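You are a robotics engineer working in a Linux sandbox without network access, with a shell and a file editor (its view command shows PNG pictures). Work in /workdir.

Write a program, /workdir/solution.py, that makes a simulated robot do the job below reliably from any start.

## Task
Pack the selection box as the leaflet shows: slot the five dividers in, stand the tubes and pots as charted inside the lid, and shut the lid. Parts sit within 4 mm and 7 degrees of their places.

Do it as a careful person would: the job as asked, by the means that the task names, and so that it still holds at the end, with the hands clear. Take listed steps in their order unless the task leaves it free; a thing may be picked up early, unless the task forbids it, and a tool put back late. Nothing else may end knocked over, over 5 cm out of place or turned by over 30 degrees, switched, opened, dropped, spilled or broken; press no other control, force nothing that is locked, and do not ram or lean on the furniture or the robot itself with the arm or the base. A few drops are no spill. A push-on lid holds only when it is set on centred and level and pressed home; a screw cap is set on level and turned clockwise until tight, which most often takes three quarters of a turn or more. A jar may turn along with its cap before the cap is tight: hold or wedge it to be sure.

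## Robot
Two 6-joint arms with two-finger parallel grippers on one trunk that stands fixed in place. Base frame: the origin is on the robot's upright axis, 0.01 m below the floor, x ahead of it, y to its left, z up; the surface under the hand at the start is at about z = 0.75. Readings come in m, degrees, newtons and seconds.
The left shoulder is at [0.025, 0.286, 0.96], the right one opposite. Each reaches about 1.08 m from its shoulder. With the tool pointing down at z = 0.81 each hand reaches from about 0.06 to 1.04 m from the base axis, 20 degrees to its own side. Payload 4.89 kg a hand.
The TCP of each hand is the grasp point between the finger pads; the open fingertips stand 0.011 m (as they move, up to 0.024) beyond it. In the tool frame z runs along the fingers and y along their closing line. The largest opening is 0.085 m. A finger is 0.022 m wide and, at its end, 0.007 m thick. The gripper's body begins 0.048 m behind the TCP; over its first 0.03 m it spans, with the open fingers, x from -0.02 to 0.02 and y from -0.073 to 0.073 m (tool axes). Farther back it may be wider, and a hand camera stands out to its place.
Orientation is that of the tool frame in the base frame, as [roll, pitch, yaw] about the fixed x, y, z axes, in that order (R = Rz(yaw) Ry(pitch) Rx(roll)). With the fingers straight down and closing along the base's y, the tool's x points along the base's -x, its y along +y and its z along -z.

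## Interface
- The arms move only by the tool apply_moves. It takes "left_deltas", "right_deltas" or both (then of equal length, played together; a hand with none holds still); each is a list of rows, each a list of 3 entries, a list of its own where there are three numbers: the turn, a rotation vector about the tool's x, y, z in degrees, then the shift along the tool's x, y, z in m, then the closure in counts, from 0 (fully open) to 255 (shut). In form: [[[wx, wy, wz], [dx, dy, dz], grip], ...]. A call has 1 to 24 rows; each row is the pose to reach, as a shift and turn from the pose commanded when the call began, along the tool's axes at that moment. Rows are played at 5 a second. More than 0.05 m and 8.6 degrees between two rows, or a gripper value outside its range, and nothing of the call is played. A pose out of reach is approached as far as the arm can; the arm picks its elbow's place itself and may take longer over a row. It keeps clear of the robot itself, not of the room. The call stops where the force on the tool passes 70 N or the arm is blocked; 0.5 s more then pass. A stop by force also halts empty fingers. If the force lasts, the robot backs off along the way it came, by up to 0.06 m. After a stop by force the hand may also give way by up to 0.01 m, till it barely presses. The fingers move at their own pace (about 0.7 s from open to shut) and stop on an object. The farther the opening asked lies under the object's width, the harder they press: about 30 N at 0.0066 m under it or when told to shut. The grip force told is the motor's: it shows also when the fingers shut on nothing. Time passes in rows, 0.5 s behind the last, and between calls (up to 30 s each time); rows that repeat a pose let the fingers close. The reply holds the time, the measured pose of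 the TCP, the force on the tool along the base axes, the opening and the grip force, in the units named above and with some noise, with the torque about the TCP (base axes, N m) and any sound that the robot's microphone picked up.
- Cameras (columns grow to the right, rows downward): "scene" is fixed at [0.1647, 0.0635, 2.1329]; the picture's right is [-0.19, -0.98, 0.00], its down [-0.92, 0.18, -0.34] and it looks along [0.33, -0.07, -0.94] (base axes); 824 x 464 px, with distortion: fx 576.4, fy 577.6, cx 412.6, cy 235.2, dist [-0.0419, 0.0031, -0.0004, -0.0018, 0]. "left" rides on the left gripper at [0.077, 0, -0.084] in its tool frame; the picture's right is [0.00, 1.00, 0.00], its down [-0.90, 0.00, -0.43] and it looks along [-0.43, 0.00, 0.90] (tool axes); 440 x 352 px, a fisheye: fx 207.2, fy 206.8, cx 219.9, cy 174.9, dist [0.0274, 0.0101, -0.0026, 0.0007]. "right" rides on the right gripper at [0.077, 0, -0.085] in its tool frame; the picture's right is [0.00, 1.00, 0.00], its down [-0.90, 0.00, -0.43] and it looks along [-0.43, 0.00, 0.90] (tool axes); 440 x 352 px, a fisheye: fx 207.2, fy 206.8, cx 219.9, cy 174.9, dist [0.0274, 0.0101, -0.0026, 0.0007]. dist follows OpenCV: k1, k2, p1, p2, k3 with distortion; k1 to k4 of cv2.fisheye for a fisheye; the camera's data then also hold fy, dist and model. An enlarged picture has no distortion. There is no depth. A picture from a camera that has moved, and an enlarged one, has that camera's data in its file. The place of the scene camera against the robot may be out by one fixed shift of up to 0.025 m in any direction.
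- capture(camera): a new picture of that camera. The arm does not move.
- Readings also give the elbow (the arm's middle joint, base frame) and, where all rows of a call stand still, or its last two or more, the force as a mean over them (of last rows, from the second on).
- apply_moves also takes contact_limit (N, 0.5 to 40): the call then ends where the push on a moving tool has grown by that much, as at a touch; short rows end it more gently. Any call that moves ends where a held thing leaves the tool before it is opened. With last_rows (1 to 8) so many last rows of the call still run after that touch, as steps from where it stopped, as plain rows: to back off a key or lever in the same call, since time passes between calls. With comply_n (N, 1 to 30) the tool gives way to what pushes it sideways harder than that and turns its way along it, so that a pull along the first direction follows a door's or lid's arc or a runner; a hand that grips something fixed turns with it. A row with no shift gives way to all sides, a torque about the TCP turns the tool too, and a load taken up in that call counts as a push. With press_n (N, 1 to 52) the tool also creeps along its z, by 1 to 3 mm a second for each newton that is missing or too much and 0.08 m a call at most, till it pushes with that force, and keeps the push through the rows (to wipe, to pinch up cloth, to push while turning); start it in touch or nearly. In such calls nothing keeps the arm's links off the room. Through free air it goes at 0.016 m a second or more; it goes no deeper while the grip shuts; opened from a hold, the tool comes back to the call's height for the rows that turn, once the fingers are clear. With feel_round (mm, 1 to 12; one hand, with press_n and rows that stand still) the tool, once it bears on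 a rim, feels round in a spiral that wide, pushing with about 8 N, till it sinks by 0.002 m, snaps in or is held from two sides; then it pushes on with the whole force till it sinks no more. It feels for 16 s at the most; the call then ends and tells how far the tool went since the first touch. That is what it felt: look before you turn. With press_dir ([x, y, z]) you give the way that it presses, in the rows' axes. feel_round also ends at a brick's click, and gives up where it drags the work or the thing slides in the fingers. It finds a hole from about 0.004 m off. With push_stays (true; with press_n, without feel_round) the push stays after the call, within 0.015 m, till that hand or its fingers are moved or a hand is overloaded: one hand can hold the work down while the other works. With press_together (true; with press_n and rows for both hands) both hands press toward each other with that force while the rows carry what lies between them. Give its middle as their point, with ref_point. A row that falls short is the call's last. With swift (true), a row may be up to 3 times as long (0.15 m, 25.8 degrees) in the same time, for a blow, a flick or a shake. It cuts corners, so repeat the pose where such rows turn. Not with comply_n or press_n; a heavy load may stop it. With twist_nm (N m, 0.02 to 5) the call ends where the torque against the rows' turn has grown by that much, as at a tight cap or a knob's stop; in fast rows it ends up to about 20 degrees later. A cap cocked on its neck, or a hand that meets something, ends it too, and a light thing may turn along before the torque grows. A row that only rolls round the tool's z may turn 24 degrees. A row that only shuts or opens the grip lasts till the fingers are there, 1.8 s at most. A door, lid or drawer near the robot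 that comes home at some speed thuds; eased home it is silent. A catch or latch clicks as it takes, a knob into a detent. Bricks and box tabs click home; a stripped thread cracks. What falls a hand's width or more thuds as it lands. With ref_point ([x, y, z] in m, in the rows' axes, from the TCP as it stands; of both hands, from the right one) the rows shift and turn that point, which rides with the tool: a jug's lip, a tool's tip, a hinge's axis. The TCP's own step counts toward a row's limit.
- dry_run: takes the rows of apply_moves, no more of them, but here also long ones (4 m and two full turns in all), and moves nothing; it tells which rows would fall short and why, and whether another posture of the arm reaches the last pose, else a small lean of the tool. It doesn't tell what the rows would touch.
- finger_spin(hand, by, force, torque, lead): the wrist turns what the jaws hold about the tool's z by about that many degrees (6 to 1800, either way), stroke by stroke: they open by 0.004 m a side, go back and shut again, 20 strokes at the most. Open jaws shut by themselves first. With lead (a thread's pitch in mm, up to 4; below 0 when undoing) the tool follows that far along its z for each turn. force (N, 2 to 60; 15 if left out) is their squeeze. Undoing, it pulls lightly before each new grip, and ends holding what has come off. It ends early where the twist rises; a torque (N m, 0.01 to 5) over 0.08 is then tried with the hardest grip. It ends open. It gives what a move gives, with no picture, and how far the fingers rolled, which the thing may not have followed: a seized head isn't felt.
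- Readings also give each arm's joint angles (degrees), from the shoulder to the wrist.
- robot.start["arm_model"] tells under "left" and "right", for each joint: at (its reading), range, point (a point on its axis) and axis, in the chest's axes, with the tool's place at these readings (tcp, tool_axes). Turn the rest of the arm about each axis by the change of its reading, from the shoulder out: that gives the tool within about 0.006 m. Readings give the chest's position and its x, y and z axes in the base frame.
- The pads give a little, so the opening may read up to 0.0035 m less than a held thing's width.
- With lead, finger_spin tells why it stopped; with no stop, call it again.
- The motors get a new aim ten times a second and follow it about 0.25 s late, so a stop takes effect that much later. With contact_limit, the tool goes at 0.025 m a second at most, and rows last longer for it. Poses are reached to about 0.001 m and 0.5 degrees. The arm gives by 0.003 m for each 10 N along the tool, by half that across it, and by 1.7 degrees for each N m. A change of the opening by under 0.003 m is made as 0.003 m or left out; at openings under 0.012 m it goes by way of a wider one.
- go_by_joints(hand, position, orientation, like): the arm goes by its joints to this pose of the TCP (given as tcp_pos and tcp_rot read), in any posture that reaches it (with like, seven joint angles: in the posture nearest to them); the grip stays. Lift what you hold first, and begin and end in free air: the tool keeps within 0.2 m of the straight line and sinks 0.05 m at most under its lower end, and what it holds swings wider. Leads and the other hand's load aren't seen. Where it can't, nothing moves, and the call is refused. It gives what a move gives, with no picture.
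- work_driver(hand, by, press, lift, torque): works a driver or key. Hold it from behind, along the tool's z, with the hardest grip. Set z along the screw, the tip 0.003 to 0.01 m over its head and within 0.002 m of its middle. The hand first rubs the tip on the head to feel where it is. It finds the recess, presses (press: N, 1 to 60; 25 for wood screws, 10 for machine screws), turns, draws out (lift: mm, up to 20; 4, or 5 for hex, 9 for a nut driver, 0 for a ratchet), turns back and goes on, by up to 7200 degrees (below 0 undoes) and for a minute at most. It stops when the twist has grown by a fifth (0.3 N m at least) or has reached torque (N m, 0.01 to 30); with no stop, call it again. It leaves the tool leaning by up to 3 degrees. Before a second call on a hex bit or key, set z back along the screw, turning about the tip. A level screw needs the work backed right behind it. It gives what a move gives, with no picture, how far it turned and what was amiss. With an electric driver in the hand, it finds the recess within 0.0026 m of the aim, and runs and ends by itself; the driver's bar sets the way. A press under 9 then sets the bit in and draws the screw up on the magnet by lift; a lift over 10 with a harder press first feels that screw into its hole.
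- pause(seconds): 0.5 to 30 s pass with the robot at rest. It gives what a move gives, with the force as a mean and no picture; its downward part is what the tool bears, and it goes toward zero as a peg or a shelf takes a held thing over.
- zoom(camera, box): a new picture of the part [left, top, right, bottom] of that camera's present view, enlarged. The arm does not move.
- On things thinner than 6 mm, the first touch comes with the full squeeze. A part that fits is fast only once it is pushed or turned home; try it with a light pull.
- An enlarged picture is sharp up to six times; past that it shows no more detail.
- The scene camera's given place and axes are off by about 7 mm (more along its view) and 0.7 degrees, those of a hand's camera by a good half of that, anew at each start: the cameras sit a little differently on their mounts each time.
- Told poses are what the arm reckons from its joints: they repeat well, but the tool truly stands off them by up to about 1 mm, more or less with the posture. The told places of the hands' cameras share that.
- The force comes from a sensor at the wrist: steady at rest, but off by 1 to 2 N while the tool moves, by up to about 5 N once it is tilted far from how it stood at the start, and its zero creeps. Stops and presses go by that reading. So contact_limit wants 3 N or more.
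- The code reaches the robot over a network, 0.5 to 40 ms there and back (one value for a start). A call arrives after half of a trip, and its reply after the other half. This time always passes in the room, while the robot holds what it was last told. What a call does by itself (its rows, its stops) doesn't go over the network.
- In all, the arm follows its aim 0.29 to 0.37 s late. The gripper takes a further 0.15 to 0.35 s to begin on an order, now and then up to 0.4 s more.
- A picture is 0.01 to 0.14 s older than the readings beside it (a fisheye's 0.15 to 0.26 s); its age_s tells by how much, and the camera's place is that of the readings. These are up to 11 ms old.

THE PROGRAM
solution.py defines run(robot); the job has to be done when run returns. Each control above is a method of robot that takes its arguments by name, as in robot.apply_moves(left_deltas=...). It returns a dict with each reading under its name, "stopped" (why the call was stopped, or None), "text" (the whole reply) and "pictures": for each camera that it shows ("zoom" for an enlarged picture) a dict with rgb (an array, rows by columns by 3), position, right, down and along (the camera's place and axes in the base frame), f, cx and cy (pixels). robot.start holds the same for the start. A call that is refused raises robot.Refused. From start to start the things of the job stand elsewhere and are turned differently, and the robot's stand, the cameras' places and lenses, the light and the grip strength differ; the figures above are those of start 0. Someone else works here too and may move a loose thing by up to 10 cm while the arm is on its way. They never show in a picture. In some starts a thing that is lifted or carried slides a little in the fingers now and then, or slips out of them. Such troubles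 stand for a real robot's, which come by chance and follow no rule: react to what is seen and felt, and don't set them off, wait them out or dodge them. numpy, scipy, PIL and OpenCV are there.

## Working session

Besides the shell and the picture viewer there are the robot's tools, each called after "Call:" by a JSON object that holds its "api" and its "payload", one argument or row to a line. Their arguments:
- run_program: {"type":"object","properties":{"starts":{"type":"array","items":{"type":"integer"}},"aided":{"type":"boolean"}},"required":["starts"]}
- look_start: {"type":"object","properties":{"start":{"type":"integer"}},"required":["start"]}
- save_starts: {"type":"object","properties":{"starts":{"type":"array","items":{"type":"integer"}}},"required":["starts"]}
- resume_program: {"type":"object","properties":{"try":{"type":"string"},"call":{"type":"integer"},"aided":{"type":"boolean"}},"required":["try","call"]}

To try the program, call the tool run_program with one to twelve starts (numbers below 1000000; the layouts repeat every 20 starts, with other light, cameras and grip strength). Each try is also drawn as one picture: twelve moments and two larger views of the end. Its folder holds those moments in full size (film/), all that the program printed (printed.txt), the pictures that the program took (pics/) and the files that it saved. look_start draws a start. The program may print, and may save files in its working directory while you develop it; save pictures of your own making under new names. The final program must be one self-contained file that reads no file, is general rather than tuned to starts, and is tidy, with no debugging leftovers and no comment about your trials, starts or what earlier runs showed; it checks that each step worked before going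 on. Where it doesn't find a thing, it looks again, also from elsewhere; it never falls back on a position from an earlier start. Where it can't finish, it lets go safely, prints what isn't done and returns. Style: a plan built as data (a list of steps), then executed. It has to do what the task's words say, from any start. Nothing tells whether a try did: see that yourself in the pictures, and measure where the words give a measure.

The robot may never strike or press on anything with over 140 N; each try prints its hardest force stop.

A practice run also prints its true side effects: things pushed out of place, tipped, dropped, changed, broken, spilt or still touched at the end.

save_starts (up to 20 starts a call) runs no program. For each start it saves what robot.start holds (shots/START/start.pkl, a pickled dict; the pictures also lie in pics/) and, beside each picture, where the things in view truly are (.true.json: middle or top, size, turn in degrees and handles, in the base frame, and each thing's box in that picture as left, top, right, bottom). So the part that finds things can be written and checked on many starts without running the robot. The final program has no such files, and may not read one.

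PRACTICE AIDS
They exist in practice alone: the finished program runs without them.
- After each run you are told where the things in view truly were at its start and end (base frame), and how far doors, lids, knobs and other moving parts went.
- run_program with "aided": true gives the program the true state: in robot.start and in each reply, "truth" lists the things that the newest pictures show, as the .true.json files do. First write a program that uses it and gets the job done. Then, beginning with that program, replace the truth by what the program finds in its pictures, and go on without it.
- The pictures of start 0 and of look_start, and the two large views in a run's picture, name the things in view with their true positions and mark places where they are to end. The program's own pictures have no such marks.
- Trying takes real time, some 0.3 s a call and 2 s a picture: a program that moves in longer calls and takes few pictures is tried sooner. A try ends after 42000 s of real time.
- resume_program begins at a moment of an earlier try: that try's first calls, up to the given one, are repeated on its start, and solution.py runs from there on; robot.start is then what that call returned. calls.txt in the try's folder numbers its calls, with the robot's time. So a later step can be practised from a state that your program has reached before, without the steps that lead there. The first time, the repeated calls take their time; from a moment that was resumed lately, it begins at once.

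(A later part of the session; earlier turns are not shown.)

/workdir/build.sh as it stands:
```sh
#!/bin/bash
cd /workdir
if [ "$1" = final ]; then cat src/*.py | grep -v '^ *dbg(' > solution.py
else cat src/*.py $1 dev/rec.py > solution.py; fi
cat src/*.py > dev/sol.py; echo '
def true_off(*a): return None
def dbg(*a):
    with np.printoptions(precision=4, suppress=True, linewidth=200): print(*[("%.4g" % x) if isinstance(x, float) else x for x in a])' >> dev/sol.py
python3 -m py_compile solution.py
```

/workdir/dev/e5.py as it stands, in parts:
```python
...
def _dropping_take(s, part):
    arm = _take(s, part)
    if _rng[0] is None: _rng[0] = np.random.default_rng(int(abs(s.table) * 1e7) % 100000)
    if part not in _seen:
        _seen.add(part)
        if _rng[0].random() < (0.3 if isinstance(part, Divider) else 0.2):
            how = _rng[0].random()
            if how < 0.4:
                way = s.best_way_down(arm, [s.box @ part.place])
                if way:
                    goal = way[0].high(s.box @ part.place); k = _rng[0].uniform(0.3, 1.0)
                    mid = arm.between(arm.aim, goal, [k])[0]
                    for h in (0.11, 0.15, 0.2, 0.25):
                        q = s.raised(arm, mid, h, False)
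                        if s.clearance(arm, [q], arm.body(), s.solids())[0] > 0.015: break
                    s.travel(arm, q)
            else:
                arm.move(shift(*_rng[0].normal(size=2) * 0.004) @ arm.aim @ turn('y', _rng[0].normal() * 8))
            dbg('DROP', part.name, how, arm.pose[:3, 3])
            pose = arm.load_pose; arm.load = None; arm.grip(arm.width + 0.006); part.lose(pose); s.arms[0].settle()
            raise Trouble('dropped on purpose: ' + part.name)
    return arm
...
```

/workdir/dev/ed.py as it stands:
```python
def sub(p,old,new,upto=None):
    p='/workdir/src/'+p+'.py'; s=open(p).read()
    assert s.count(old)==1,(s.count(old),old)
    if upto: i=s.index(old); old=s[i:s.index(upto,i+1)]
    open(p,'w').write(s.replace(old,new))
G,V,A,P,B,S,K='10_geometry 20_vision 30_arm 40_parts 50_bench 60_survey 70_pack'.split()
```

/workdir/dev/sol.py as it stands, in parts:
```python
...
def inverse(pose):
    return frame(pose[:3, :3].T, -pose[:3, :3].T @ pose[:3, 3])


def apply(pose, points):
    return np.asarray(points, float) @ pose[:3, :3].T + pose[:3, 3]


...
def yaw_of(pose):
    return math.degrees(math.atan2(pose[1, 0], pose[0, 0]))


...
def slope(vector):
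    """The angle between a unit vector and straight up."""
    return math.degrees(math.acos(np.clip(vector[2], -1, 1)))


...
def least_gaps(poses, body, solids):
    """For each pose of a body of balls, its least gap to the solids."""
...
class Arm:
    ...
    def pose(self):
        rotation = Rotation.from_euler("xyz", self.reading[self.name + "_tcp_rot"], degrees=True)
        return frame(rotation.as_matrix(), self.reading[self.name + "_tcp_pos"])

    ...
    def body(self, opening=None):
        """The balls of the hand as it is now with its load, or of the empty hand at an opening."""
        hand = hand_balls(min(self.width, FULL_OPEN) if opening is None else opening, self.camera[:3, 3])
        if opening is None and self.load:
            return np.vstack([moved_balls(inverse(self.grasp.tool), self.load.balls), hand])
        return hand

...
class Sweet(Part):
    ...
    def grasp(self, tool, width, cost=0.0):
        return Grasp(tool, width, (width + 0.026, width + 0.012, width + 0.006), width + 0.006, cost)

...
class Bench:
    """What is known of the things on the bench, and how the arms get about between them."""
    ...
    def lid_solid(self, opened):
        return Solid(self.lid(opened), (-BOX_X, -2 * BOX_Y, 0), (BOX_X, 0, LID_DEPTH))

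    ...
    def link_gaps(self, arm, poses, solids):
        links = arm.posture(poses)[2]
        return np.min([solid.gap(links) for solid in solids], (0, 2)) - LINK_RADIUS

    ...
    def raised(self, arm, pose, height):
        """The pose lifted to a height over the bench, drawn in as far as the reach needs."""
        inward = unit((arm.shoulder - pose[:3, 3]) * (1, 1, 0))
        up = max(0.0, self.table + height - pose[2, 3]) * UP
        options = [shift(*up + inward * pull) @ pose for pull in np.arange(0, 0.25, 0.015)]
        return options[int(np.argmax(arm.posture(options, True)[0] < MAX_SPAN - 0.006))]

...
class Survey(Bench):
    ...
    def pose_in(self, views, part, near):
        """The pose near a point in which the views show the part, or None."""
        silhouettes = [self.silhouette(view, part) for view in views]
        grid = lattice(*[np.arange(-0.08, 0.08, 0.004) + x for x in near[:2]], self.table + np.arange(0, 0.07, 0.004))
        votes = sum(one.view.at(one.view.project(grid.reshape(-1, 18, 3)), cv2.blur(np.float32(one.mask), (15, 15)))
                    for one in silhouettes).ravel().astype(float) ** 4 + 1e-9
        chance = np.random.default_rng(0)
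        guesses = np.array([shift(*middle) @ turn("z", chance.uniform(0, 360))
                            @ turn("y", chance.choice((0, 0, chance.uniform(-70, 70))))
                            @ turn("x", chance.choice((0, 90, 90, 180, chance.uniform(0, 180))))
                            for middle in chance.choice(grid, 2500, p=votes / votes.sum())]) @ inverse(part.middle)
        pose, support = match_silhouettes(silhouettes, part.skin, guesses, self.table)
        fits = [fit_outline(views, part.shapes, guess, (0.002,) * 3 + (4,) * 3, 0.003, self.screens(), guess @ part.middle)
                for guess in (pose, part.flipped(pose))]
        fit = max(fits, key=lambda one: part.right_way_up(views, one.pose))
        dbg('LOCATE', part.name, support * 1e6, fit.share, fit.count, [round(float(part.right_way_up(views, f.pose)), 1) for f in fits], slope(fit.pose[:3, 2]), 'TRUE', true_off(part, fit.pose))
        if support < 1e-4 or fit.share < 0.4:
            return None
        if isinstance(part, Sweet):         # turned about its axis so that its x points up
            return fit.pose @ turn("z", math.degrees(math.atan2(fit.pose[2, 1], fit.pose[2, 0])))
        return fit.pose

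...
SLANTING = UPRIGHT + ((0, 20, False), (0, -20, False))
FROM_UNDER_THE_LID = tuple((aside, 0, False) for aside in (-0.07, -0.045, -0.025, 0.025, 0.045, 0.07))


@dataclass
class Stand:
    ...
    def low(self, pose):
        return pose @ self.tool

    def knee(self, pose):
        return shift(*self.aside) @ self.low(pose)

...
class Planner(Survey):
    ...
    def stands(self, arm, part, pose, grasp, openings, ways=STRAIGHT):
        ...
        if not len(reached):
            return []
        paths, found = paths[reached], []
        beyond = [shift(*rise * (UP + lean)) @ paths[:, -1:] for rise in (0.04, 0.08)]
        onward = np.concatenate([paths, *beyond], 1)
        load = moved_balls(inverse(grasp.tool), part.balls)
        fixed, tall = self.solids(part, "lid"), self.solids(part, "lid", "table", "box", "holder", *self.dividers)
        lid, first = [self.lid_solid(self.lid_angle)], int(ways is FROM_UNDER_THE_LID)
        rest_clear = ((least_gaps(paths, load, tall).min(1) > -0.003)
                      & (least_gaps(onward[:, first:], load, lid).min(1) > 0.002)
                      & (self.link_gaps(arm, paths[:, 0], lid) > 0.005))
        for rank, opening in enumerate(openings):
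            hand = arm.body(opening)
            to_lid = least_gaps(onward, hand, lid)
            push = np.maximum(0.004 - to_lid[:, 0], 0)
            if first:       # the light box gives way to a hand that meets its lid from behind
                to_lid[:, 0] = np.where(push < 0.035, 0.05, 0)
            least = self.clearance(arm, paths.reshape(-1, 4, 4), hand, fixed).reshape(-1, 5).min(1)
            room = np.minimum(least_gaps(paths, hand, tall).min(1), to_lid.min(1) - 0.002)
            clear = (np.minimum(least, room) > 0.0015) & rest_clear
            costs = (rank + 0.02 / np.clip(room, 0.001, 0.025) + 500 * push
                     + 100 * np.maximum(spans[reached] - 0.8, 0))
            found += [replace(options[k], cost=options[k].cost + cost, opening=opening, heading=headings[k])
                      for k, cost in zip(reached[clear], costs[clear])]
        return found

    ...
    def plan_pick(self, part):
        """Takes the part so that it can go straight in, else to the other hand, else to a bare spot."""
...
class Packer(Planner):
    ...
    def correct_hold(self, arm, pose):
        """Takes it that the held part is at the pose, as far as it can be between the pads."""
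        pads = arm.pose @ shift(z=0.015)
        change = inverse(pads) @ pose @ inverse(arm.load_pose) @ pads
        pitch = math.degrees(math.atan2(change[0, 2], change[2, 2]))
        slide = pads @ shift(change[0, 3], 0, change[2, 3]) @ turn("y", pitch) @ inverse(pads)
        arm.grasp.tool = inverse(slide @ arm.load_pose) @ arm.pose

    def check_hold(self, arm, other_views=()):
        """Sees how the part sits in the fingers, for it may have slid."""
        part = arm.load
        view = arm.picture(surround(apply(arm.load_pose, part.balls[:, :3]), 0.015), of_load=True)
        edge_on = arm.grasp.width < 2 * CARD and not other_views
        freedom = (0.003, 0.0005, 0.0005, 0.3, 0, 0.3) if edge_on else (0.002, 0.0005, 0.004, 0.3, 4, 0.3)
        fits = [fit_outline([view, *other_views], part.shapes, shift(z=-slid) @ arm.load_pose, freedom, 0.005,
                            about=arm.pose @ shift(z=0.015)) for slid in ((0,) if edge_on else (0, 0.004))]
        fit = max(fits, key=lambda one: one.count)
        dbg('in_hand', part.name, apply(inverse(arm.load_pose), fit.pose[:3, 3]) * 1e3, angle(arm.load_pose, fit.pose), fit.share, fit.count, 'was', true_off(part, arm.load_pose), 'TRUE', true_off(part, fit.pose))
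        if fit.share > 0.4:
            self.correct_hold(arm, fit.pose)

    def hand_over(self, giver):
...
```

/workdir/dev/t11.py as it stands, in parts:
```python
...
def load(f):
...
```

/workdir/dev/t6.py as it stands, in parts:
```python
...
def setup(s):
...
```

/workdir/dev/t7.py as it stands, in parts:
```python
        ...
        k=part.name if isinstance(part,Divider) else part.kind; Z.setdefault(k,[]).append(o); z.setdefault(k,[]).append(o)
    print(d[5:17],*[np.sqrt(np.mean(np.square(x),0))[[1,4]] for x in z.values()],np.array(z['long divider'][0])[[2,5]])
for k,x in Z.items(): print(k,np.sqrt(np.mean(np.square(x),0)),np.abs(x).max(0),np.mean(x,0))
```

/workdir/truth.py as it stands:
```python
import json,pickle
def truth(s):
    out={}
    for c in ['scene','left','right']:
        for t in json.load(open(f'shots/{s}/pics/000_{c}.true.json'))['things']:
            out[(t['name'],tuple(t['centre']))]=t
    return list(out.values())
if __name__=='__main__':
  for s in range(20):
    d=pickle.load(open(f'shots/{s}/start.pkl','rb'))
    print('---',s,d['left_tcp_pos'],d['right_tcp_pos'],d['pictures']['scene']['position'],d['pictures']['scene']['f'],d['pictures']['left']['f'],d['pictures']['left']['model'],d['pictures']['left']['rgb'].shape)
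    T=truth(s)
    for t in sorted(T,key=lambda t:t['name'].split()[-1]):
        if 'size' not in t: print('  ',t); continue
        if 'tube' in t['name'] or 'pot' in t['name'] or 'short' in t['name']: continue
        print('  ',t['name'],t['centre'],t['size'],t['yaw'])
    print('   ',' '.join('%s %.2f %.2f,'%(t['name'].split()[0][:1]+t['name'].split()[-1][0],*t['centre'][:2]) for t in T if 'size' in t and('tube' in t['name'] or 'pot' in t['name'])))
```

```bash
cd /workdir && sed -i "s/^    print(d\[5:17\],\*\[np.sqrt/    if z: print(d[5:17],*[np.sqrt/" dev/t7.py && python3 dev/t7.py; python3 - <<'EOF'
import pickle
L=pickle.load(open('/workdir/runs/013_start108/rec.pkl','rb'))
print([t for t in L[82][2]['truth'] if 'long' in t['name'] or 'box' in t['name']])
EOF
```

```text
013_start100 [0.65 0.57] [0.45 0.53] [0.43 0.31] [0.26 0.43] [ 0.01 -0.21]
013_start101 [0.53 0.01] [0.27 0.29] [0.46 0.29] [0.89 0.88] [ 0.02 -0.28]
013_start104 [1.06 1.09] [0.15 0.39] [0.52 0.24] [0.89 1.06] [-0.75 -0.74]
013_start108 [1.54 0.78] [0.43 0.19] [0.91 1.02] [0.76 0.6 ] [-1.25 -0.35]
013_start109 [0.77 0.8 ] [0.46 0.46] [0.71 0.64] [0.35 0.42] [0.11 0.12]
013_start111 [0.91 0.84] [0.5  0.49] [0.45 0.21] [-0.16 -0.16]
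013_start112 [0.78 0.58] [0.28 0.18] [0.63 0.43] [0.58 0.46] [0.23 0.38]
013_start113 [1.18 0.41] [0.2  0.33] [0.7  0.54] [0.36 0.27] [-0.48  0.08]
013_start117 [0.52 0.5 ] [0.23 0.18] [0.59 0.57] [0.56 0.57] [0.28 0.07]
013_start118 [0.93 0.63] [0.3  0.45] [0.58 0.85] [0.71 0.46] [0.   0.11]
013_start119 [0.17 0.24] [0.47 0.32] [0.62 0.92]
long divider [0.5  1.07 0.69 0.5  0.68 0.43] [1.01 2.3  1.68 1.01 1.09 0.92] [-0.06  0.19 -0.31 -0.06 -0.19 -0.02]
short divider [0.75 0.36 0.65 0.75 0.37 0.44] [1.69 0.92 1.65 1.7  0.84 0.97] [ 0.52 -0.06 -0.1   0.52  0.1   0.  ]
tube [0.71 0.62 0.   0.71 0.57 0.  ] [2.01 1.31 0.   2.01 1.53 0.  ] [ 0.33 -0.25  0.    0.33 -0.02  0.  ]
pot [0.69 0.62 0.   0.69 0.6  0.  ] [1.55 1.4  0.   1.55 2.1  0.  ] [0.01 0.11 0.   0.01 0.32 0.  ]
[{'name': 'selection box', 'centre': [0.715, 0.085, 0.76], 'size': [0.238, 0.097, 0.032], 'yaw': 53.0, 'tilt': 0, 'foot_top_z': [0.744, 0.776]}, {'name': 'long divider', 'centre': [0.714, 0.086, 0.813], 'size': [0.231, 0.003, 0.028], 'yaw': -128.0, 'tilt': 0, 'foot_top_z': [0.798, 0.828]}]
```

```bash
cd /workdir && python3 - <<'EOF'
import sys; sys.path.insert(0,'dev')
from ed import *
sub(K,'''        if fit.share > 0.4:
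            self.correct_hold(arm, fit.pose)
''','''        if fit.share > 0.5 and edge_on:     # just as seen: the camera errs alike on it and on the box
            arm.grasp.tool = inverse(fit.pose) @ arm.pose
        elif fit.share > 0.4:
            self.correct_hold(arm, fit.pose)
''')
sub(S,'''        if support < 1e-4 or fit.share < 0.4:''','''        if support * fit.share < 8e-5 or fit.share < 0.3:''')
s=open('dev/e5.py').read().replace('s.raised(arm, mid, h, False)','s.raised(arm, mid, h)'); open('dev/e5.py','w').write(s)
EOF
./build.sh; (python3 dev/t6.py 0 1 2 3 4 5 6 7 8 9 > /tmp/a.txt & python3 dev/t6.py 10 11 12 13 14 15 16 17 18 19 > /tmp/b.txt; wait; cat /tmp/a.txt /tmp/b.txt)
```

```text
0 l0:1+2 l0:1+2 l0:1+2 l0:1+2 l0:1+2 r0:1+1 r0:1+4 r8:1+4 r8:1+4 r8:1+4 r0:1+1 r8:1+3 l0:1+3 l0:1+3 r0:1+3 21s
1 l0:1+2 l0:1+2 l0:1+2 l0:1+2 l7:1+1 r0:1+1 r8:1+4 r8:1+4 r8:1+4 r8:2+5 r8:1+1 l0:1+3 r16:1+3 ? r0:1+1 10s
2 l0:1+2 l0:1+2 l0:1+2 l0:1+2 l0:1+2 r0:1+1 r0:1+4 r8:1+4 r8:1+4 r8:1+4 r0:1+1 ? r0:1+1 r0:1+3 r0:1+3 14s
3 l0:1+2 l7:1+1 l7:1+1 l0:1+2 r22:9+2 r0:1+1 l8:1+4 r8:1+4 r0:1+4 r8:1+4 r0:1+1 r0:1+3 r0:1+3 r0:1+3 r0:1+3 22s
4 l0:1+2 l7:1+1 l7:1+1 l0:1+2 l0:1+2 l0:1+1 r8:1+4 r8:1+4 r8:1+4 r8:1+4 r0:1+1 r0:1+3 l0:1+3 r0:1+3 l0:1+3 21s
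5 l0:1+2 l0:1+2 l0:1+2 l0:1+2 l0:1+2 r0:1+1 l8:2+4 r0:1+4 l0:1+4 r0:1+4 r8:1+1 r0:1+3 r0:1+3 l24:3+4 r0:1+3 23s
6 l0:1+2 l7:1+1 l7:1+1 l7:1+1 l7:1+1 l0:1+1 r8:1+4 l8:1+4 r8:1+4 r8:1+4 r0:1+1 r0:1+3 r0:1+3 r0:1+3 l0:1+3 23s
7 l0:1+2 l0:1+2 l0:1+2 l0:1+2 l0:1+2 r0:1+2 l24:2+4 r0:1+4 r0:1+4 r24:2+4 r0:1+1 l0:6+3NUDGE r24:3+4 l0:1+3 r0:1+3 26s
8 l0:1+2 l7:1+1 l7:1+1 l7:1+1 l7:1+1 r0:1+1 r24:2+4 r8:1+4 r8:1+4 r8:1+4 l0:1+1 r0:1+3 r0:1+3 r0:1+3 l8:1+2 15s
9 l0:1+2 l0:1+2 l0:1+2 l0:1+2 l0:1+2 r0:1+1 r8:1+4 l8:1+4 r8:1+4 r8:1+4 r8:1+1 r0:1+3 r0:1+3 r0:1+3 r0:1+3 20s
10 l0:1+2 l7:1+1 l7:1+1 l7:1+1 l7:1+1 r0:1+1 r8:1+4 r8:1+4 r8:1+4 l8:1+4 r0:1+1 r8:1+2 r0:1+3 r16:3+3 l0:1+3 28s
11 l0:1+2 l0:1+2 l0:1+2 l0:1+2 l7:1+1 r24:2+2 l0:2+4 r24:2+4 l8:1+4 r24:2+4 ? r0:1+1 r24:5+4 l0:1+3 r0:1+3 14s
12 l0:1+2 l0:1+2 l0:1+2 l0:1+2 l0:1+2 l0:1+1 r24:2+4 l24:2+4 r8:1+4 r8:1+4 l0:1+1 r0:1+3 r0:1+3 r0:1+3 r0:1+3 20s
13 r7:1+2 l55:3RELAY r22:2+2 r0:1+2 r7:1+1 r0:1+1 r8:1+4 r8:1+4 r8:1+4 r8:1+4 r0:1+1 r16:3+3 r8:1+2 r0:1+3 r0:1+3 21s
14 l0:1+2 l7:1+1 l0:1+2 l22:2+2 l22:5+2NUDGE l0:1+1 r8:1+4 r8:1+4 r8:1+4 r8:1+4 r0:1+1 r0:1+3 r0:1+3 r0:1+3 r0:1+3 17s
15 l0:1+2 l0:1+2 l0:1+2 l0:1+2 l7:1+1 r0:1+1 r8:1+4 r8:1+4 r8:1+4 r8:1+4 r0:1+1 r0:1+3 r0:1+3 r0:1+3 r24:3+4 21s
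16 l0:1+2 l7:1+1 l7:1+1 l7:1+1 l7:1+1 r0:1+1 r8:1+4 r8:1+4 l8:1+4 r8:1+4 r0:1+1 r8:1+2 r0:1+3 r0:1+3 r0:1+3 23s
17 l0:1+2 l0:1+2 l0:1+2 l0:1+2 l0:1+1 r0:1+1 r8:1+4 r0:1+4 r8:1+4 r0:1+4 r0:1+1 ? r0:1+1 r0:1+3 l8:1+2 18s
18 l0:1+2 l0:1+2 l0:1+2 l0:1+2 l0:1+2 l0:1+1 ? l8:1+2 -- l8:1+4 l0:1+1 l0:1+1 l0:1+3 l0:1+3 r0:1+3 18s
19 l0:1+2 l0:1+2 l0:1+2 l0:1+2 l0:1+2 r0:1+1 ? l0:1+1 r8:1+4 ? r0:1+1 r0:1+1 r0:1+3 r0:1+3 r0:1+1 13s
```

```bash
cd /workdir && cat > dev/t7.py <<'EOF'
from t6 import *
p,steps=setup(18)
for part,place in steps[:7]:
    if part.pose is not None: part.pose=p.box@place
part=steps[7][0]; print(part.name,part.pose[:3,3],apply(inverse(p.box),part.pose[:3,3]),p.box[:3,3],yaw_of(p.box))
def tryit():
    try:
        a,g,st=p.plan_pick(part); print(a.name,st.cost,slope(-st.low(part.pose)[:3,2]),st.aside,Bench.link_gaps(p,a,[st.low(part.pose),st.knee(part.pose)],[p.lid_solid(112.5)]),least_gaps([st.low(part.pose)],a.body(st.opening),[p.lid_solid(112.5)]))
    except Trouble as e: print(e)
tryit()
p.link_gaps=lambda a,P,S:Bench.link_gaps(p,a,P,S)+(0.1 if len(S)==1 else 0)
tryit()
EOF
python3 dev/t7.py; grep -E "PLAN|ASIDE" runs/013_start118/log.txt | cut -c1-140| sed -n 6,12p
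```

```text
red tube [0.9   0.057 0.738] [0.19793055 0.15092216 0.        ] [0.723 0.232 0.738] -82.0
left 1.066666666666666 7.999999999999981 [0. 0. 0.] [0.10784281 0.10784281] [0.03468567]
left 1.066666666666666 7.999999999999981 [0. 0. 0.] [0.10784281 0.10784281] [0.03468567]
[172] PLAN green tube left 0.8 tilt 0 w 0.029 -2.836e-18 15 0.055 [0. 0. 0.]
[190] PLAN purple tube left 6.671 tilt 16 w 0.029 -0.003382 -165.7 0.055 [0. 0. 0.]
[223] PLAN red tube left 1.6 tilt 24 w 0.029 -0.006418 27.43 0.055 [0. 0. 0.]
[241] PLAN orange tube left 3.908 tilt 46 w 0.029 -0.01378 6.894 0.055 [0. 0. 0.]
[247] ASIDE orange tube [0.58   0.05   0.7399] 0 45.9
[256] PLAN orange tube left 1.067 tilt 8 w 0.029 0.0002225 29.73 0.055 [0. 0. 0.]
[281] PLAN yellow tube left 1.067 tilt 8 w 0.029 0.0002225 29.75 0.055 [0. 0. 0.]
```

```bash
cd /workdir && sed -i 's/steps\[:7\]/steps[:8]/; s/steps\[7\]/steps[8]/' dev/t7.py; python3 dev/t7.py; python3 dev/ev.py runs/013_start118
```

```text
orange tube [1.058 0.114 0.738] [0.16347462 0.31531738 0.        ] [0.723 0.232 0.738] -82.0
no hand can get at the orange tube
left 3.7818326992701516 45.99999999999999 [0. 0. 0.] [-0.02581551 -0.02581551] [0.05]
== runs/013_start118
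  78 seat [-0.104   0.2912 16.3759] 0.0025
  163 selection box shifted [0. 6. 0.] in apply_moves
  166 BOX MOVED?
  196 selection box shifted [-28.  -1.   9.] in apply_moves limit
  197 selection box shifted [-6.  0. -9.] in apply_moves
  203 BOX MOVED?
  245 selection box shifted [-16.   1.   9.] in apply_moves limit
  247 selection box shifted [-4.  0. -9.] in apply_moves
  247 ASIDE orange tube [0.58   0.05   0.7399] 0 45.9
  267 BOX MOVED?
  286 selection box shifted [-4.  6.  0.] in apply_moves
  290 BOX MOVED?
  405 selection box shifted [-6. -1.  0.] in apply_moves limit
  418 cpu 35.53
```

```bash
cd /workdir && python3 - <<'EOF'
import sys; sys.path.insert(0,'dev')
from ed import *
sub(K,'''        rest_clear = ((least_gaps(paths, load, tall).min(1) > -0.003)''','''        brush = np.maximum(0.005 - self.link_gaps(arm, paths[:, 0], lid), 0)
        rest_clear = ((least_gaps(paths, load, tall).min(1) > -0.003)
                      & (least_gaps(onward[:, first:], load, lid).min(1) > 0.002) & (brush < BOX_GIVE))
''',upto='        for rank, opening in enumerate(openings):')
sub(K,'''            if first:       # the light box gives way to a hand that meets its lid from behind
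                to_lid[:, 0] = np.where(push < 0.035, 0.05, 0)''','''            if first:
                to_lid[:, 0] = np.where(push < BOX_GIVE, 0.05, 0)''')
sub(K,'''+ 500 * push
''','''+ 500 * (push + brush)
''')
sub(K,'''0.025, 0.045, 0.07))
''','''0.025, 0.045, 0.07))
BOX_GIVE = 0.04     # how far the light box may be eased aside by its lid where there is no other way
''')
EOF
./build.sh; python3 dev/t6.py 18 7 14
```

```text
18 l0:1+2 l0:1+2 l0:1+2 l0:1+2 l0:1+2 l0:1+1 ? l8:1+2 l39:13RELAY l8:1+4 l0:1+1 l0:1+1 l0:1+3 l0:1+3 r0:1+3 16s
7 l0:1+2 l0:1+2 l0:1+2 l0:1+2 l0:1+2 r0:1+2 l24:2+4 r0:1+4 r0:1+4 r24:2+4 r0:1+1 l0:6+3NUDGE r24:3+4 l0:1+3 r0:1+3 25s
14 l0:1+2 l7:1+1 l0:1+2 l22:2+2 l22:5+2NUDGE l0:1+1 r8:1+4 r8:1+4 r8:1+4 r8:1+4 r0:1+1 r0:1+3 r0:1+3 r0:1+3 r0:1+3 16s
```

Call:
{"api": "run_program", "payload": {
  "starts": [101,106,108,111,118,119,103,107,114,110],
  "aided": true
}}

```text
start 101: the program ran to its end; ended at 788 s after 436 calls; force stops 0; side effects: none; picture: runs/014_start101/film.png
truly, at the start (base frame, m): selection box middle [0.779, -0.068, 0.748], turned -94.0 degrees; long divider middle [0.821, 0.214, 0.754], turned -84.0 degrees; short divider middle [0.723, 0.266, 0.754], turned 6.0 degrees; short divider middle [0.727, 0.226, 0.754], turned 6.0 degrees; short divider middle [0.731, 0.185, 0.754], turned 6.0 degrees; short divider middle [0.735, 0.144, 0.754], turned 6.0 degrees; green straw tube middle [0.845, -0.368, 0.754], turned -123.0 degrees; purple straw tube middle [0.649, -0.255, 0.754], turned 81.0 degrees; red straw tube middle [0.844, -0.258, 0.754], turned -89.0 degrees; orange straw tube middle [0.608, -0.327, 0.754], turned -92.0 degrees; yellow straw tube middle [0.924, -0.097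, 0.754], turned 116.0 degrees; red sherbet pot middle [0.953, -0.163, 0.753], turned -124.0 degrees; orange sherbet pot middle [0.895, 0.095, 0.753], turned -71.0 degrees; yellow sherbet pot middle [0.992, -0.305, 0.753], turned -71.0 degrees; green sherbet pot middle [0.884, 0.014, 0.753], turned -96.0 degrees; purple sherbet pot middle [0.653, -0.004, 0.753], turned -83.0 degrees
truly, at the end (base frame, m): selection box middle [0.743, -0.076, 0.748], turned -88.0 degrees; long divider middle [0.743, -0.076, 0.75], turned -89.0 degrees; short divider middle [0.741, -0.005, 0.75], turned 2.0 degrees; short divider middle [0.742, -0.052, 0.75], turned 2.0 degrees; short divider middle [0.744, -0.1, 0.75], turned 2.0 degrees; short divider middle [0.744, -0.147, 0.75], turned 2.0 degrees; green straw tube middle [0.764, 0.019, 0.758], turned -121.0 degrees; purple straw tube middle [0.765, -0.029, 0.758], turned 83.0 degrees; red straw tube middle [0.766, -0.076, 0.758], turned -103.0 degrees; orange straw tube middle [0.768, -0.122, 0.758], turned -90.0 degrees; yellow sherbet pot middle [0.72, -0.077, 0.757], turned -69.0 degrees; green sherbet pot middle [0.72, -0.123, 0.757], turned -37.0 degrees; purple sherbet pot middle [0.722, -0.17, 0.757], turned -85.0 degrees
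The box is packed and shut.

start 106: the program ran to its end; ended at 612 s after 372 calls; force stops 0; side effects: none; picture: runs/014_start106/film.png
truly, at the start (base frame, m): selection box middle [0.622, 0.041, 0.75], turned 95.0 degrees; long divider middle [0.709, 0.317, 0.756], turned -88.0 degrees; short divider middle [0.615, 0.375, 0.756], turned 2.0 degrees; short divider middle [0.616, 0.334, 0.756], turned 2.0 degrees; short divider middle [0.618, 0.293, 0.756], turned 2.0 degrees; short divider middle [0.619, 0.252, 0.756], turned 2.0 degrees; green straw tube middle [0.759, 0.082, 0.756], turned 18.0 degrees; purple straw tube middle [0.664, -0.223, 0.756], turned -103.0 degrees; red straw tube middle [0.84, 0.027, 0.756], turned 32.0 degrees; orange straw tube middle [0.73, -0.294, 0.756], turned -142.0 degrees; yellow straw tube middle [0.663, -0.298, 0.756], turned 111.0 degrees; red sherbet pot middle [0.832, -0.27, 0.756], turned -103.0 degrees; orange sherbet pot middle [0.556, -0.22, 0.756], turned 64.0 degrees; yellow sherbet pot middle [0.725, -0.078, 0.756], turned -14.0 degrees; green sherbet pot middle [0.771, -0.137, 0.756], turned -117.0 degrees; purple sherbet pot middle [0.462, -0.046, 0.756], turned -176.0 degrees
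truly, at the end (base frame, m): selection box middle [0.621, 0.04, 0.75], turned 95.0 degrees; long divider middle [0.621, 0.04, 0.752], turned -85.0 degrees; short divider middle [0.627, -0.03, 0.752], turned 5.0 degrees; short divider middle [0.623, 0.017, 0.752], turned 5.0 degrees; short divider middle [0.619, 0.063, 0.752], turned 5.0 degrees; short divider middle [0.615, 0.111, 0.752], turned 5.0 degrees; green straw tube middle [0.605, -0.055, 0.76], turned 23.0 degrees; purple straw tube middle [0.601, -0.009, 0.76], turned -98.0 degrees; orange straw tube middle [0.595, 0.084, 0.76], turned -136.0 degrees; yellow straw tube middle [0.59, 0.131, 0.76], turned 117.0 degrees; red sherbet pot middle [0.652, -0.052, 0.76], turned -98.0 degrees; orange sherbet pot middle [0.649, -0.005, 0.76], turned 70.0 degrees; yellow sherbet pot middle [0.645, 0.042, 0.76], turned -9.0 degrees; green sherbet pot middle [0.641, 0.089, 0.76], turned -113.0 degrees; purple sherbet pot middle [0.636, 0.136, 0.76], turned 159.0 degrees
The box is packed and shut.

start 108: the program ran to its end; ended at 637 s after 376 calls; force stops 0; side effects: none; picture: runs/014_start108/film.png
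truly, at the start (base frame, m): selection box middle [0.715, 0.085, 0.76], turned 53.0 degrees; long divider middle [0.896, 0.349, 0.766], turned -104.0 degrees; short divider middle [0.821, 0.431, 0.766], turned -14.0 degrees; short divider middle [0.812, 0.391, 0.766], turned -14.0 degrees; short divider middle [0.802, 0.351, 0.766], turned -14.0 degrees; short divider middle [0.793, 0.311, 0.766], turned -14.0 degrees; green straw tube middle [0.697, -0.139, 0.766], turned -140.0 degrees; purple straw tube middle [0.978, -0.187, 0.766], turned 177.0 degrees; red straw tube middle [0.977, -0.239, 0.766], turned 177.0 degrees; orange straw tube middle [0.755, -0.159, 0.766], turned 20.0 degrees; yellow straw tube middle [0.783, -0.214, 0.766], turned -104.0 degrees; red sherbet pot middle [0.589, -0.1, 0.766], turned -173.0 degrees; orange sherbet pot middle [0.602, -0.243, 0.766], turned -124.0 degrees; yellow sherbet pot middle [0.859, -0.154, 0.766], turned 170.0 degrees; green sherbet pot middle [0.89, -0.09, 0.766], turned -33.0 degrees; purple sherbet pot middle [0.865, -0.007, 0.766], turned -105.0 degrees
truly, at the end (base frame, m): selection box middle [0.713, 0.086, 0.76], turned 53.0 degrees; long divider middle [0.713, 0.087, 0.762], turned -127.0 degrees; short divider middle [0.671, 0.03, 0.762], turned -37.0 degrees; short divider middle [0.699, 0.068, 0.762], turned -37.0 degrees; short divider middle [0.727, 0.106, 0.762], turned -37.0 degrees; short divider middle [0.755, 0.143, 0.762], turned -38.0 degrees; green straw tube middle [0.638, 0.026, 0.77], turned -133.0 degrees; purple straw tube middle [0.667, 0.063, 0.77], turned -84.0 degrees; red straw tube middle [0.694, 0.102, 0.77], turned 170.0 degrees; orange straw tube middle [0.721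, 0.14, 0.77], turned 43.0 degrees; yellow straw tube middle [0.75, 0.177, 0.77], turned -111.0 degrees; red sherbet pot middle [0.675, -0.002, 0.77], turned -164.0 degrees; orange sherbet pot middle [0.704, 0.035, 0.77], turned -131.0 degrees; yellow sherbet pot middle [0.732, 0.073, 0.77], turned 163.0 degrees; green sherbet pot middle [0.761, 0.11, 0.77], turned -40.0 degrees; purple sherbet pot middle [0.789, 0.147, 0.77], turned -113.0 degrees
The box is packed and shut.

start 111: the program ran to its end; ended at 789 s after 447 calls; force stops 0; side effects: none; picture: runs/014_start111/film.png
truly, at the start (base frame, m): selection box middle [0.773, 0.111, 0.754], turned -90.0 degrees; long divider middle [0.856, 0.361, 0.76], turned -77.0 degrees; short divider middle [0.753, 0.401, 0.76], turned 13.0 degrees; short divider middle [0.762, 0.361, 0.76], turned 13.0 degrees; short divider middle [0.771, 0.321, 0.76], turned 13.0 degrees; short divider middle [0.78, 0.281, 0.76], turned 13.0 degrees; green straw tube middle [0.929, -0.093, 0.76], turned -53.0 degrees; purple straw tube middle [0.941, 0.188, 0.76], turned 14.0 degrees; red straw tube middle [0.836, -0.081, 0.76], turned 72.0 degrees; orange straw tube middle [0.648, -0.048, 0.76], turned 116.0 degrees; yellow straw tube middle [1.009, -0.117, 0.76], turned -9.0 degrees; red sherbet pot middle [0.901, 0.131, 0.759], turned -136.0 degrees; orange sherbet pot middle [0.748, -0.082, 0.759], turned 51.0 degrees; yellow sherbet pot middle [0.898, -0.015, 0.759], turned -98.0 degrees; green sherbet pot middle [0.667, 0.041, 0.759], turned 133.0 degrees; purple sherbet pot middle [0.594, -0.185, 0.759], turned -56.0 degrees
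truly, at the end (base frame, m): selection box middle [0.768, 0.111, 0.754], turned -90.0 degrees; long divider middle [0.768, 0.111, 0.756], turned -89.0 degrees; short divider middle [0.767, 0.181, 0.756], turned 0.0 degrees; short divider middle [0.768, 0.134, 0.756], turned 1.0 degrees; short divider middle [0.768, 0.087, 0.756], turned 0.0 degrees; short divider middle [0.768, 0.041, 0.756], turned 1.0 degrees; green straw tube middle [0.79, 0.205, 0.764], turned -67.0 degrees; red straw tube middle [0.791, 0.111, 0.764], turned 73.0 degrees; orange straw tube middle [0.792, 0.064, 0.764], turned 117.0 degrees; yellow straw tube middle [0.791, 0.017, 0.764], turned -9.0 degrees; orange sherbet pot middle [0.745, 0.157, 0.763], turned 52.0 degrees; green sherbet pot middle [0.745, 0.064, 0.763], turned 133.0 degrees; purple sherbet pot middle [0.745, 0.017, 0.763], turned -55.0 degrees
The box is packed and shut.

start 118: the program ran to its end; ended at 708 s after 409 calls; force stops 0; side effects: none; picture: runs/014_start118/film.png
truly, at the start (base frame, m): selection box middle [0.723, 0.232, 0.756], turned -82.0 degrees; long divider middle [0.744, 0.489, 0.762], turned -109.0 degrees; short divider middle [0.678, 0.577, 0.762], turned -19.0 degrees; short divider middle [0.664, 0.539, 0.762], turned -19.0 degrees; short divider middle [0.651, 0.5, 0.762], turned -19.0 degrees; short divider middle [0.637, 0.461, 0.762], turned -19.0 degrees; green straw tube middle [0.577, -0.03, 0.762], turned 15.0 degrees; red straw tube middle [0.9, 0.057, 0.762], turned 26.0 degrees; orange straw tube middle [1.058, 0.114, 0.762], turned -136.0 degrees; yellow straw tube middle [0.604, 0.248, 0.762], turned 12.0 degrees; red sherbet pot middle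 [0.665, -0.014, 0.762], turned -100.0 degrees; orange sherbet pot middle [0.822, 0.005, 0.762], turned -146.0 degrees; yellow sherbet pot middle [0.802, 0.074, 0.762], turned 75.0 degrees; green sherbet pot middle [0.577, 0.182, 0.762], turned 90.0 degrees; purple sherbet pot middle [0.859, -0.07, 0.762], turned -13.0 degrees; powder hopper middle [0.855, -0.221, 0.778], turned 13.0 degrees
truly, at the end (base frame, m): selection box middle [0.682, 0.239, 0.756], turned -87.0 degrees; long divider middle [0.682, 0.238, 0.758], turned -87.0 degrees; short divider middle [0.679, 0.309, 0.758], turned 2.0 degrees; short divider middle [0.681, 0.262, 0.758], turned 3.0 degrees; short divider middle [0.683, 0.215, 0.758], turned 3.0 degrees; short divider middle [0.685, 0.168, 0.758], turned 2.0 degrees; green straw tube middle [0.701, 0.334, 0.766], turned 2.0 degrees; purple straw tube middle [0.704, 0.288, 0.766], turned 45.0 degrees; red straw tube middle [0.704, 0.24, 0.766], turned 14.0 degrees; orange straw tube middle [0.707, 0.192, 0.766], turned -121.0 degrees; yellow straw tube middle [0.71, 0.146, 0.766], turned 11.0 degrees; red sherbet pot middle [0.655, 0.332, 0.766], turned -96.0 degrees; green sherbet pot middle [0.661, 0.19, 0.766], turned 93.0 degrees; purple sherbet pot middle [0.664, 0.144, 0.766], turned -11.0 degrees; teal t-shirt middle [0.504, 0.875, 0.743], its own corners (two of the hem, then the upper outer ends) [[0.294, 0.638, 0.742], [0.209, 0.992, 0.743], [0.564, 1.172, 0.743], [0.691, 0.638, 0.743]], the middle of its top edge [0.722, 0.927, 0.742], 100% lying open
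truly, parts that move: selection box lid turns from 0 (shut) to 112 (open) degrees: 112 at the start, 112 to 125 on the way, 125 at the end
fill cell 4 of the back row: the orange tube slipped out of the fingers
The box is packed and shut.

start 119: the program ran to its end; ended at 677 s after 389 calls; force stops 0; side effects: none; picture: runs/014_start119/film.png
truly, at the start (base frame, m): selection box middle [0.635, -0.1, 0.758], turned -92.0 degrees; long divider middle [0.704, 0.176, 0.764], turned -73.0 degrees; short divider middle [0.598, 0.208, 0.764], turned 17.0 degrees; short divider middle [0.61, 0.169, 0.764], turned 17.0 degrees; short divider middle [0.622, 0.129, 0.764], turned 17.0 degrees; short divider middle [0.634, 0.09, 0.764], turned 17.0 degrees; green straw tube middle [0.74, -0.388, 0.764], turned 122.0 degrees; red straw tube middle [0.537, -0.046, 0.764], turned 140.0 degrees; orange straw tube middle [0.425, -0.26, 0.764], turned -73.0 degrees; red sherbet pot middle [0.659, -0.331, 0.764], turned 58.0 degrees; orange sherbet pot middle [0.596, -0.37, 0.764], turned -27.0 degrees; yellow sherbet pot middle [0.532, -0.228, 0.764], turned -10.0 degrees; green sherbet pot middle [0.579, -0.293, 0.764], turned -106.0 degrees; purple sherbet pot middle [0.805, -0.213, 0.764], turned 40.0 degrees; divider holder middle [0.645, 0.158, 0.75], turned -73.0 degrees; selection box lid middle [0.718, -0.102, 0.813], turned to 112.0 degrees (shut 0.0, open 112.0)
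truly, at the end (base frame, m): selection box middle [0.635, -0.1, 0.758], turned -92.0 degrees; long divider middle [0.635, -0.099, 0.76], turned -91.0 degrees; short divider middle [0.637, -0.029, 0.76], turned -2.0 degrees; short divider middle [0.635, -0.076, 0.76], turned -2.0 degrees; short divider middle [0.634, -0.123, 0.76], turned -1.0 degrees; short divider middle [0.632, -0.17, 0.76], turned -1.0 degrees; green straw tube middle [0.66, -0.006, 0.768], turned 119.0 degrees; red straw tube middle [0.659, -0.101, 0.768], turned 137.0 degrees; orange straw tube middle [0.657, -0.148, 0.768], turned -75.0 degrees; red sherbet pot middle [0.614, -0.005, 0.768], turned 11.0 degrees; orange sherbet pot middle [0.612, -0.053, 0.768], turned -30.0 degrees; yellow sherbet pot middle [0.611, -0.099, 0.768], turned -13.0 degrees; green sherbet pot middle [0.61, -0.146, 0.768], turned -108.0 degrees; teal t-shirt middle [0.596, 0.613, 0.744], its own corners (two of the hem, then the upper outer ends) [[0.335, 0.433, 0.744], [0.338, 0.798, 0.745], [0.725, 0.887, 0.745], [0.721, 0.338, 0.745]], the middle of its top edge [0.82, 0.612, 0.744], 100% lying open
truly, parts that move: selection box lid turns from 0 (shut) to 112 (open) degrees: 112 at the start, -0 to 112.8 on the way, -0 at the end
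The box is packed and shut.

start 103: the program ran to its end; ended at 662 s after 394 calls; force stops 0; side effects: none; picture: runs/014_start103/film.png
truly, at the start (base frame, m): selection box middle [0.627, -0.108, 0.749], turned 3.0 degrees; long divider middle [0.664, 0.139, 0.755], turned -64.0 degrees; short divider middle [0.554, 0.153, 0.755], turned 26.0 degrees; short divider middle [0.572, 0.116, 0.755], turned 26.0 degrees; short divider middle [0.591, 0.08, 0.755], turned 26.0 degrees; short divider middle [0.609, 0.043, 0.755], turned 26.0 degrees; green straw tube middle [0.57, -0.193, 0.755], turned -89.0 degrees; purple straw tube middle [0.764, 0.091, 0.755], turned 180.0 degrees; red straw tube middle [0.834, -0.294, 0.755], turned -168.0 degrees; orange straw tube middle [0.788, -0.206, 0.755], turned -19.0 degrees; yellow straw tube middle [0.887, -0.048, 0.755], turned -90.0 degrees; red sherbet pot middle [0.648, -0.368, 0.754], turned 158.0 degrees; orange sherbet pot middle [0.68, -0.224, 0.754], turned -35.0 degrees; yellow sherbet pot middle [0.587, -0.312, 0.754], turned 95.0 degrees; green sherbet pot middle [0.794, -0.397, 0.754], turned 162.0 degrees; purple sherbet pot middle [0.855, -0.174, 0.754], turned -115.0 degrees
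truly, at the end (base frame, m): selection box middle [0.628, -0.108, 0.749], turned 3.0 degrees; long divider middle [0.627, -0.107, 0.751], turned 3.0 degrees; short divider middle [0.557, -0.111, 0.751], turned 93.0 degrees; short divider middle [0.604, -0.109, 0.751], turned 93.0 degrees; short divider middle [0.651, -0.107, 0.751], turned 93.0 degrees; short divider middle [0.698, -0.104, 0.751], turned 93.0 degrees; green straw tube middle [0.534, -0.089, 0.759], turned -85.0 degrees; purple straw tube middle [0.58, -0.086, 0.759], turned -178.0 degrees; red straw tube middle [0.627, -0.083, 0.759], turned -166.0 degrees; orange straw tube middle [0.674, -0.081, 0.759], turned -16.0 degrees; yellow straw tube middle [0.721, -0.078, 0.759], turned -117.0 degrees; red sherbet pot middle [0.535, -0.134, 0.758], turned 160.0 degrees; orange sherbet pot middle [0.582, -0.133, 0.758], turned -32.0 degrees; yellow sherbet pot middle [0.629, -0.131, 0.758], turned 98.0 degrees; green sherbet pot middle [0.675, -0.129, 0.758], turned 165.0 degrees
The box is packed and shut.

start 107: the program ran to its end; ended at 682 s after 386 calls; force stops 0; side effects: none; picture: runs/014_start107/film.png
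truly, at the start (base frame, m): selection box middle [0.741, 0.078, 0.758], turned -76.0 degrees; long divider middle [0.734, 0.396, 0.764], turned -48.0 degrees; short divider middle [0.625, 0.38, 0.764], turned 42.0 degrees; short divider middle [0.653, 0.349, 0.764], turned 42.0 degrees; short divider middle [0.68, 0.319, 0.764], turned 42.0 degrees; short divider middle [0.708, 0.289, 0.764], turned 42.0 degrees; green straw tube middle [0.739, -0.255, 0.764], turned -80.0 degrees; purple straw tube middle [0.968, 0.051, 0.764], turned -138.0 degrees; red straw tube middle [0.812, -0.184, 0.764], turned -161.0 degrees; orange straw tube middle [0.718, -0.102, 0.764], turned 133.0 degrees; yellow straw tube middle [0.916, -0.039, 0.764], turned 127.0 degrees; red sherbet pot middle [0.66, -0.097, 0.763], turned -88.0 degrees; orange sherbet pot middle [0.871, 0.057, 0.763], turned 27.0 degrees; yellow sherbet pot middle [1.016, -0.083, 0.763], turned -92.0 degrees; green sherbet pot middle [0.636, 0.072, 0.763], turned 79.0 degrees; purple sherbet pot middle [0.856, -0.133, 0.763], turned 79.0 degrees
truly, at the end (base frame, m): selection box middle [0.742, 0.077, 0.758], turned -76.0 degrees; long divider middle [0.742, 0.078, 0.76], turned -77.0 degrees; short divider middle [0.726, 0.146, 0.76], turned 13.0 degrees; short divider middle [0.736, 0.1, 0.76], turned 13.0 degrees; short divider middle [0.747, 0.054, 0.76], turned 14.0 degrees; short divider middle [0.758, 0.009, 0.76], turned 14.0 degrees; green straw tube middle [0.743, 0.174, 0.768], turned -83.0 degrees; red straw tube middle [0.764, 0.083, 0.768], turned -178.0 degrees; orange straw tube middle [0.775, 0.038, 0.768], turned 131.0 degrees; red sherbet pot middle [0.697, 0.163, 0.767], turned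 -90.0 degrees; yellow sherbet pot middle [0.72, 0.073, 0.767], turned -63.0 degrees; green sherbet pot middle [0.73, 0.027, 0.767], turned 78.0 degrees; purple sherbet pot middle [0.741, -0.019, 0.767], turned 78.0 degrees; teal t-shirt middle [0.542, 0.755, 0.744], its own corners (two of the hem, then the upper outer ends) [[0.338, 0.512, 0.744], [0.244, 0.865, 0.745], [0.595, 1.053, 0.745], [0.736, 0.522, 0.745]], the middle of its top edge [0.759, 0.813, 0.744], 100% lying open
The box is packed and shut.

start 114: the program ran to its end; ended at 670 s after 397 calls; force stops 0; side effects: none; picture: runs/014_start114/film.png
truly, at the start (base frame, m): selection box middle [0.649, -0.015, 0.76], turned -3.0 degrees; long divider middle [0.83, 0.171, 0.766], turned -79.0 degrees; short divider middle [0.728, 0.214, 0.766], turned 11.0 degrees; short divider middle [0.736, 0.174, 0.766], turned 11.0 degrees; short divider middle [0.744, 0.134, 0.766], turned 11.0 degrees; short divider middle [0.751, 0.093, 0.766], turned 11.0 degrees; green straw tube middle [0.533, -0.106, 0.766], turned -153.0 degrees; purple straw tube middle [0.697, -0.152, 0.766], turned 92.0 degrees; red straw tube middle [0.88, -0.039, 0.766], turned -15.0 degrees; orange straw tube middle [0.568, -0.319, 0.766], turned -160.0 degrees; yellow straw tube middle [0.641, -0.29, 0.766], turned 120.0 degrees; red sherbet pot middle [0.689, -0.234, 0.766], turned -132.0 degrees; orange sherbet pot middle [0.646, -0.364, 0.766], turned -148.0 degrees; yellow sherbet pot middle [0.923, -0.343, 0.766], turned -129.0 degrees; green sherbet pot middle [0.836, -0.289, 0.766], turned -28.0 degrees; purple sherbet pot middle [0.798, -0.416, 0.766], turned 105.0 degrees
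truly, at the end (base frame, m): selection box middle [0.65, -0.013, 0.76], turned -2.0 degrees; long divider middle [0.65, -0.013, 0.762], turned -2.0 degrees; short divider middle [0.58, -0.011, 0.762], turned 87.0 degrees; short divider middle [0.627, -0.013, 0.762], turned 88.0 degrees; short divider middle [0.674, -0.014, 0.762], turned -92.0 degrees; short divider middle [0.721, -0.016, 0.762], turned -92.0 degrees; green straw tube middle [0.558, 0.013, 0.77], turned -155.0 degrees; purple straw tube middle [0.605, 0.011, 0.77], turned 89.0 degrees; red straw tube middle [0.651, 0.01, 0.77], turned -17.0 degrees; orange straw tube middle [0.698, 0.008, 0.77], turned -163.0 degrees; yellow straw tube middle [0.744, 0.006, 0.77], turned 117.0 degrees; red sherbet pot middle [0.556, -0.033, 0.77], turned -135.0 degrees; orange sherbet pot middle [0.602, -0.034, 0.77], turned -149.0 degrees; yellow sherbet pot middle [0.649, -0.036, 0.77], turned -132.0 degrees; green sherbet pot middle [0.697, -0.039, 0.77], turned -30.0 degrees; purple sherbet pot middle [0.742, -0.04, 0.77], turned 104.0 degrees
The box is packed and shut.

start 110: the program ran to its end; ended at 684 s after 381 calls; force stops 0; side effects: none; picture: runs/014_start110/film.png
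truly, at the start (base frame, m): selection box middle [0.569, 0.046, 0.761], turned -171.0 degrees; long divider middle [0.564, 0.321, 0.767], turned -56.0 degrees; short divider middle [0.454, 0.321, 0.767], turned 34.0 degrees; short divider middle [0.476, 0.287, 0.767], turned 34.0 degrees; short divider middle [0.499, 0.253, 0.767], turned 34.0 degrees; short divider middle [0.522, 0.219, 0.767], turned 34.0 degrees; green straw tube middle [0.658, -0.221, 0.767], turned -16.0 degrees; purple straw tube middle [0.827, -0.22, 0.767], turned 64.0 degrees; red straw tube middle [0.83, -0.157, 0.767], turned 49.0 degrees; orange straw tube middle [0.595, -0.145, 0.767], turned 127.0 degrees; yellow straw tube middle [0.797, 0.015, 0.767], turned 84.0 degrees; red sherbet pot middle [0.697, -0.114, 0.766], turned 144.0 degrees; orange sherbet pot middle [0.511, -0.111, 0.766], turned 83.0 degrees; yellow sherbet pot middle [0.556, -0.212, 0.766], turned 159.0 degrees; green sherbet pot middle [0.619, -0.07, 0.766], turned -56.0 degrees; purple sherbet pot middle [0.742, 0.033, 0.766], turned -28.0 degrees
truly, at the end (base frame, m): selection box middle [0.569, 0.045, 0.761], turned -171.0 degrees; long divider middle [0.57, 0.045, 0.763], turned 9.0 degrees; short divider middle [0.639, 0.056, 0.763], turned 100.0 degrees; short divider middle [0.592, 0.049, 0.763], turned 99.0 degrees; short divider middle [0.547, 0.041, 0.763], turned 99.0 degrees; short divider middle [0.5, 0.033, 0.763], turned 99.0 degrees; green straw tube middle [0.666, 0.038, 0.771], turned -22.0 degrees; purple straw tube middle [0.62, 0.03, 0.771], turned 73.0 degrees; red straw tube middle [0.573, 0.022, 0.771], turned 44.0 degrees; orange straw tube middle [0.528, 0.015, 0.771], turned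 137.0 degrees; yellow straw tube middle [0.481, 0.007, 0.771], turned 79.0 degrees; yellow sherbet pot middle [0.566, 0.068, 0.77], turned 154.0 degrees; purple sherbet pot middle [0.473, 0.054, 0.77], turned -19.0 degrees; teal t-shirt middle [0.567, 0.753, 0.747], its own corners (two of the hem, then the upper outer ends) [[0.306, 0.571, 0.747], [0.307, 0.936, 0.748], [0.695, 1.027, 0.748], [0.693, 0.478, 0.748]], the middle of its top edge [0.79, 0.752, 0.747], 100% lying open
The box is packed and shut.
```

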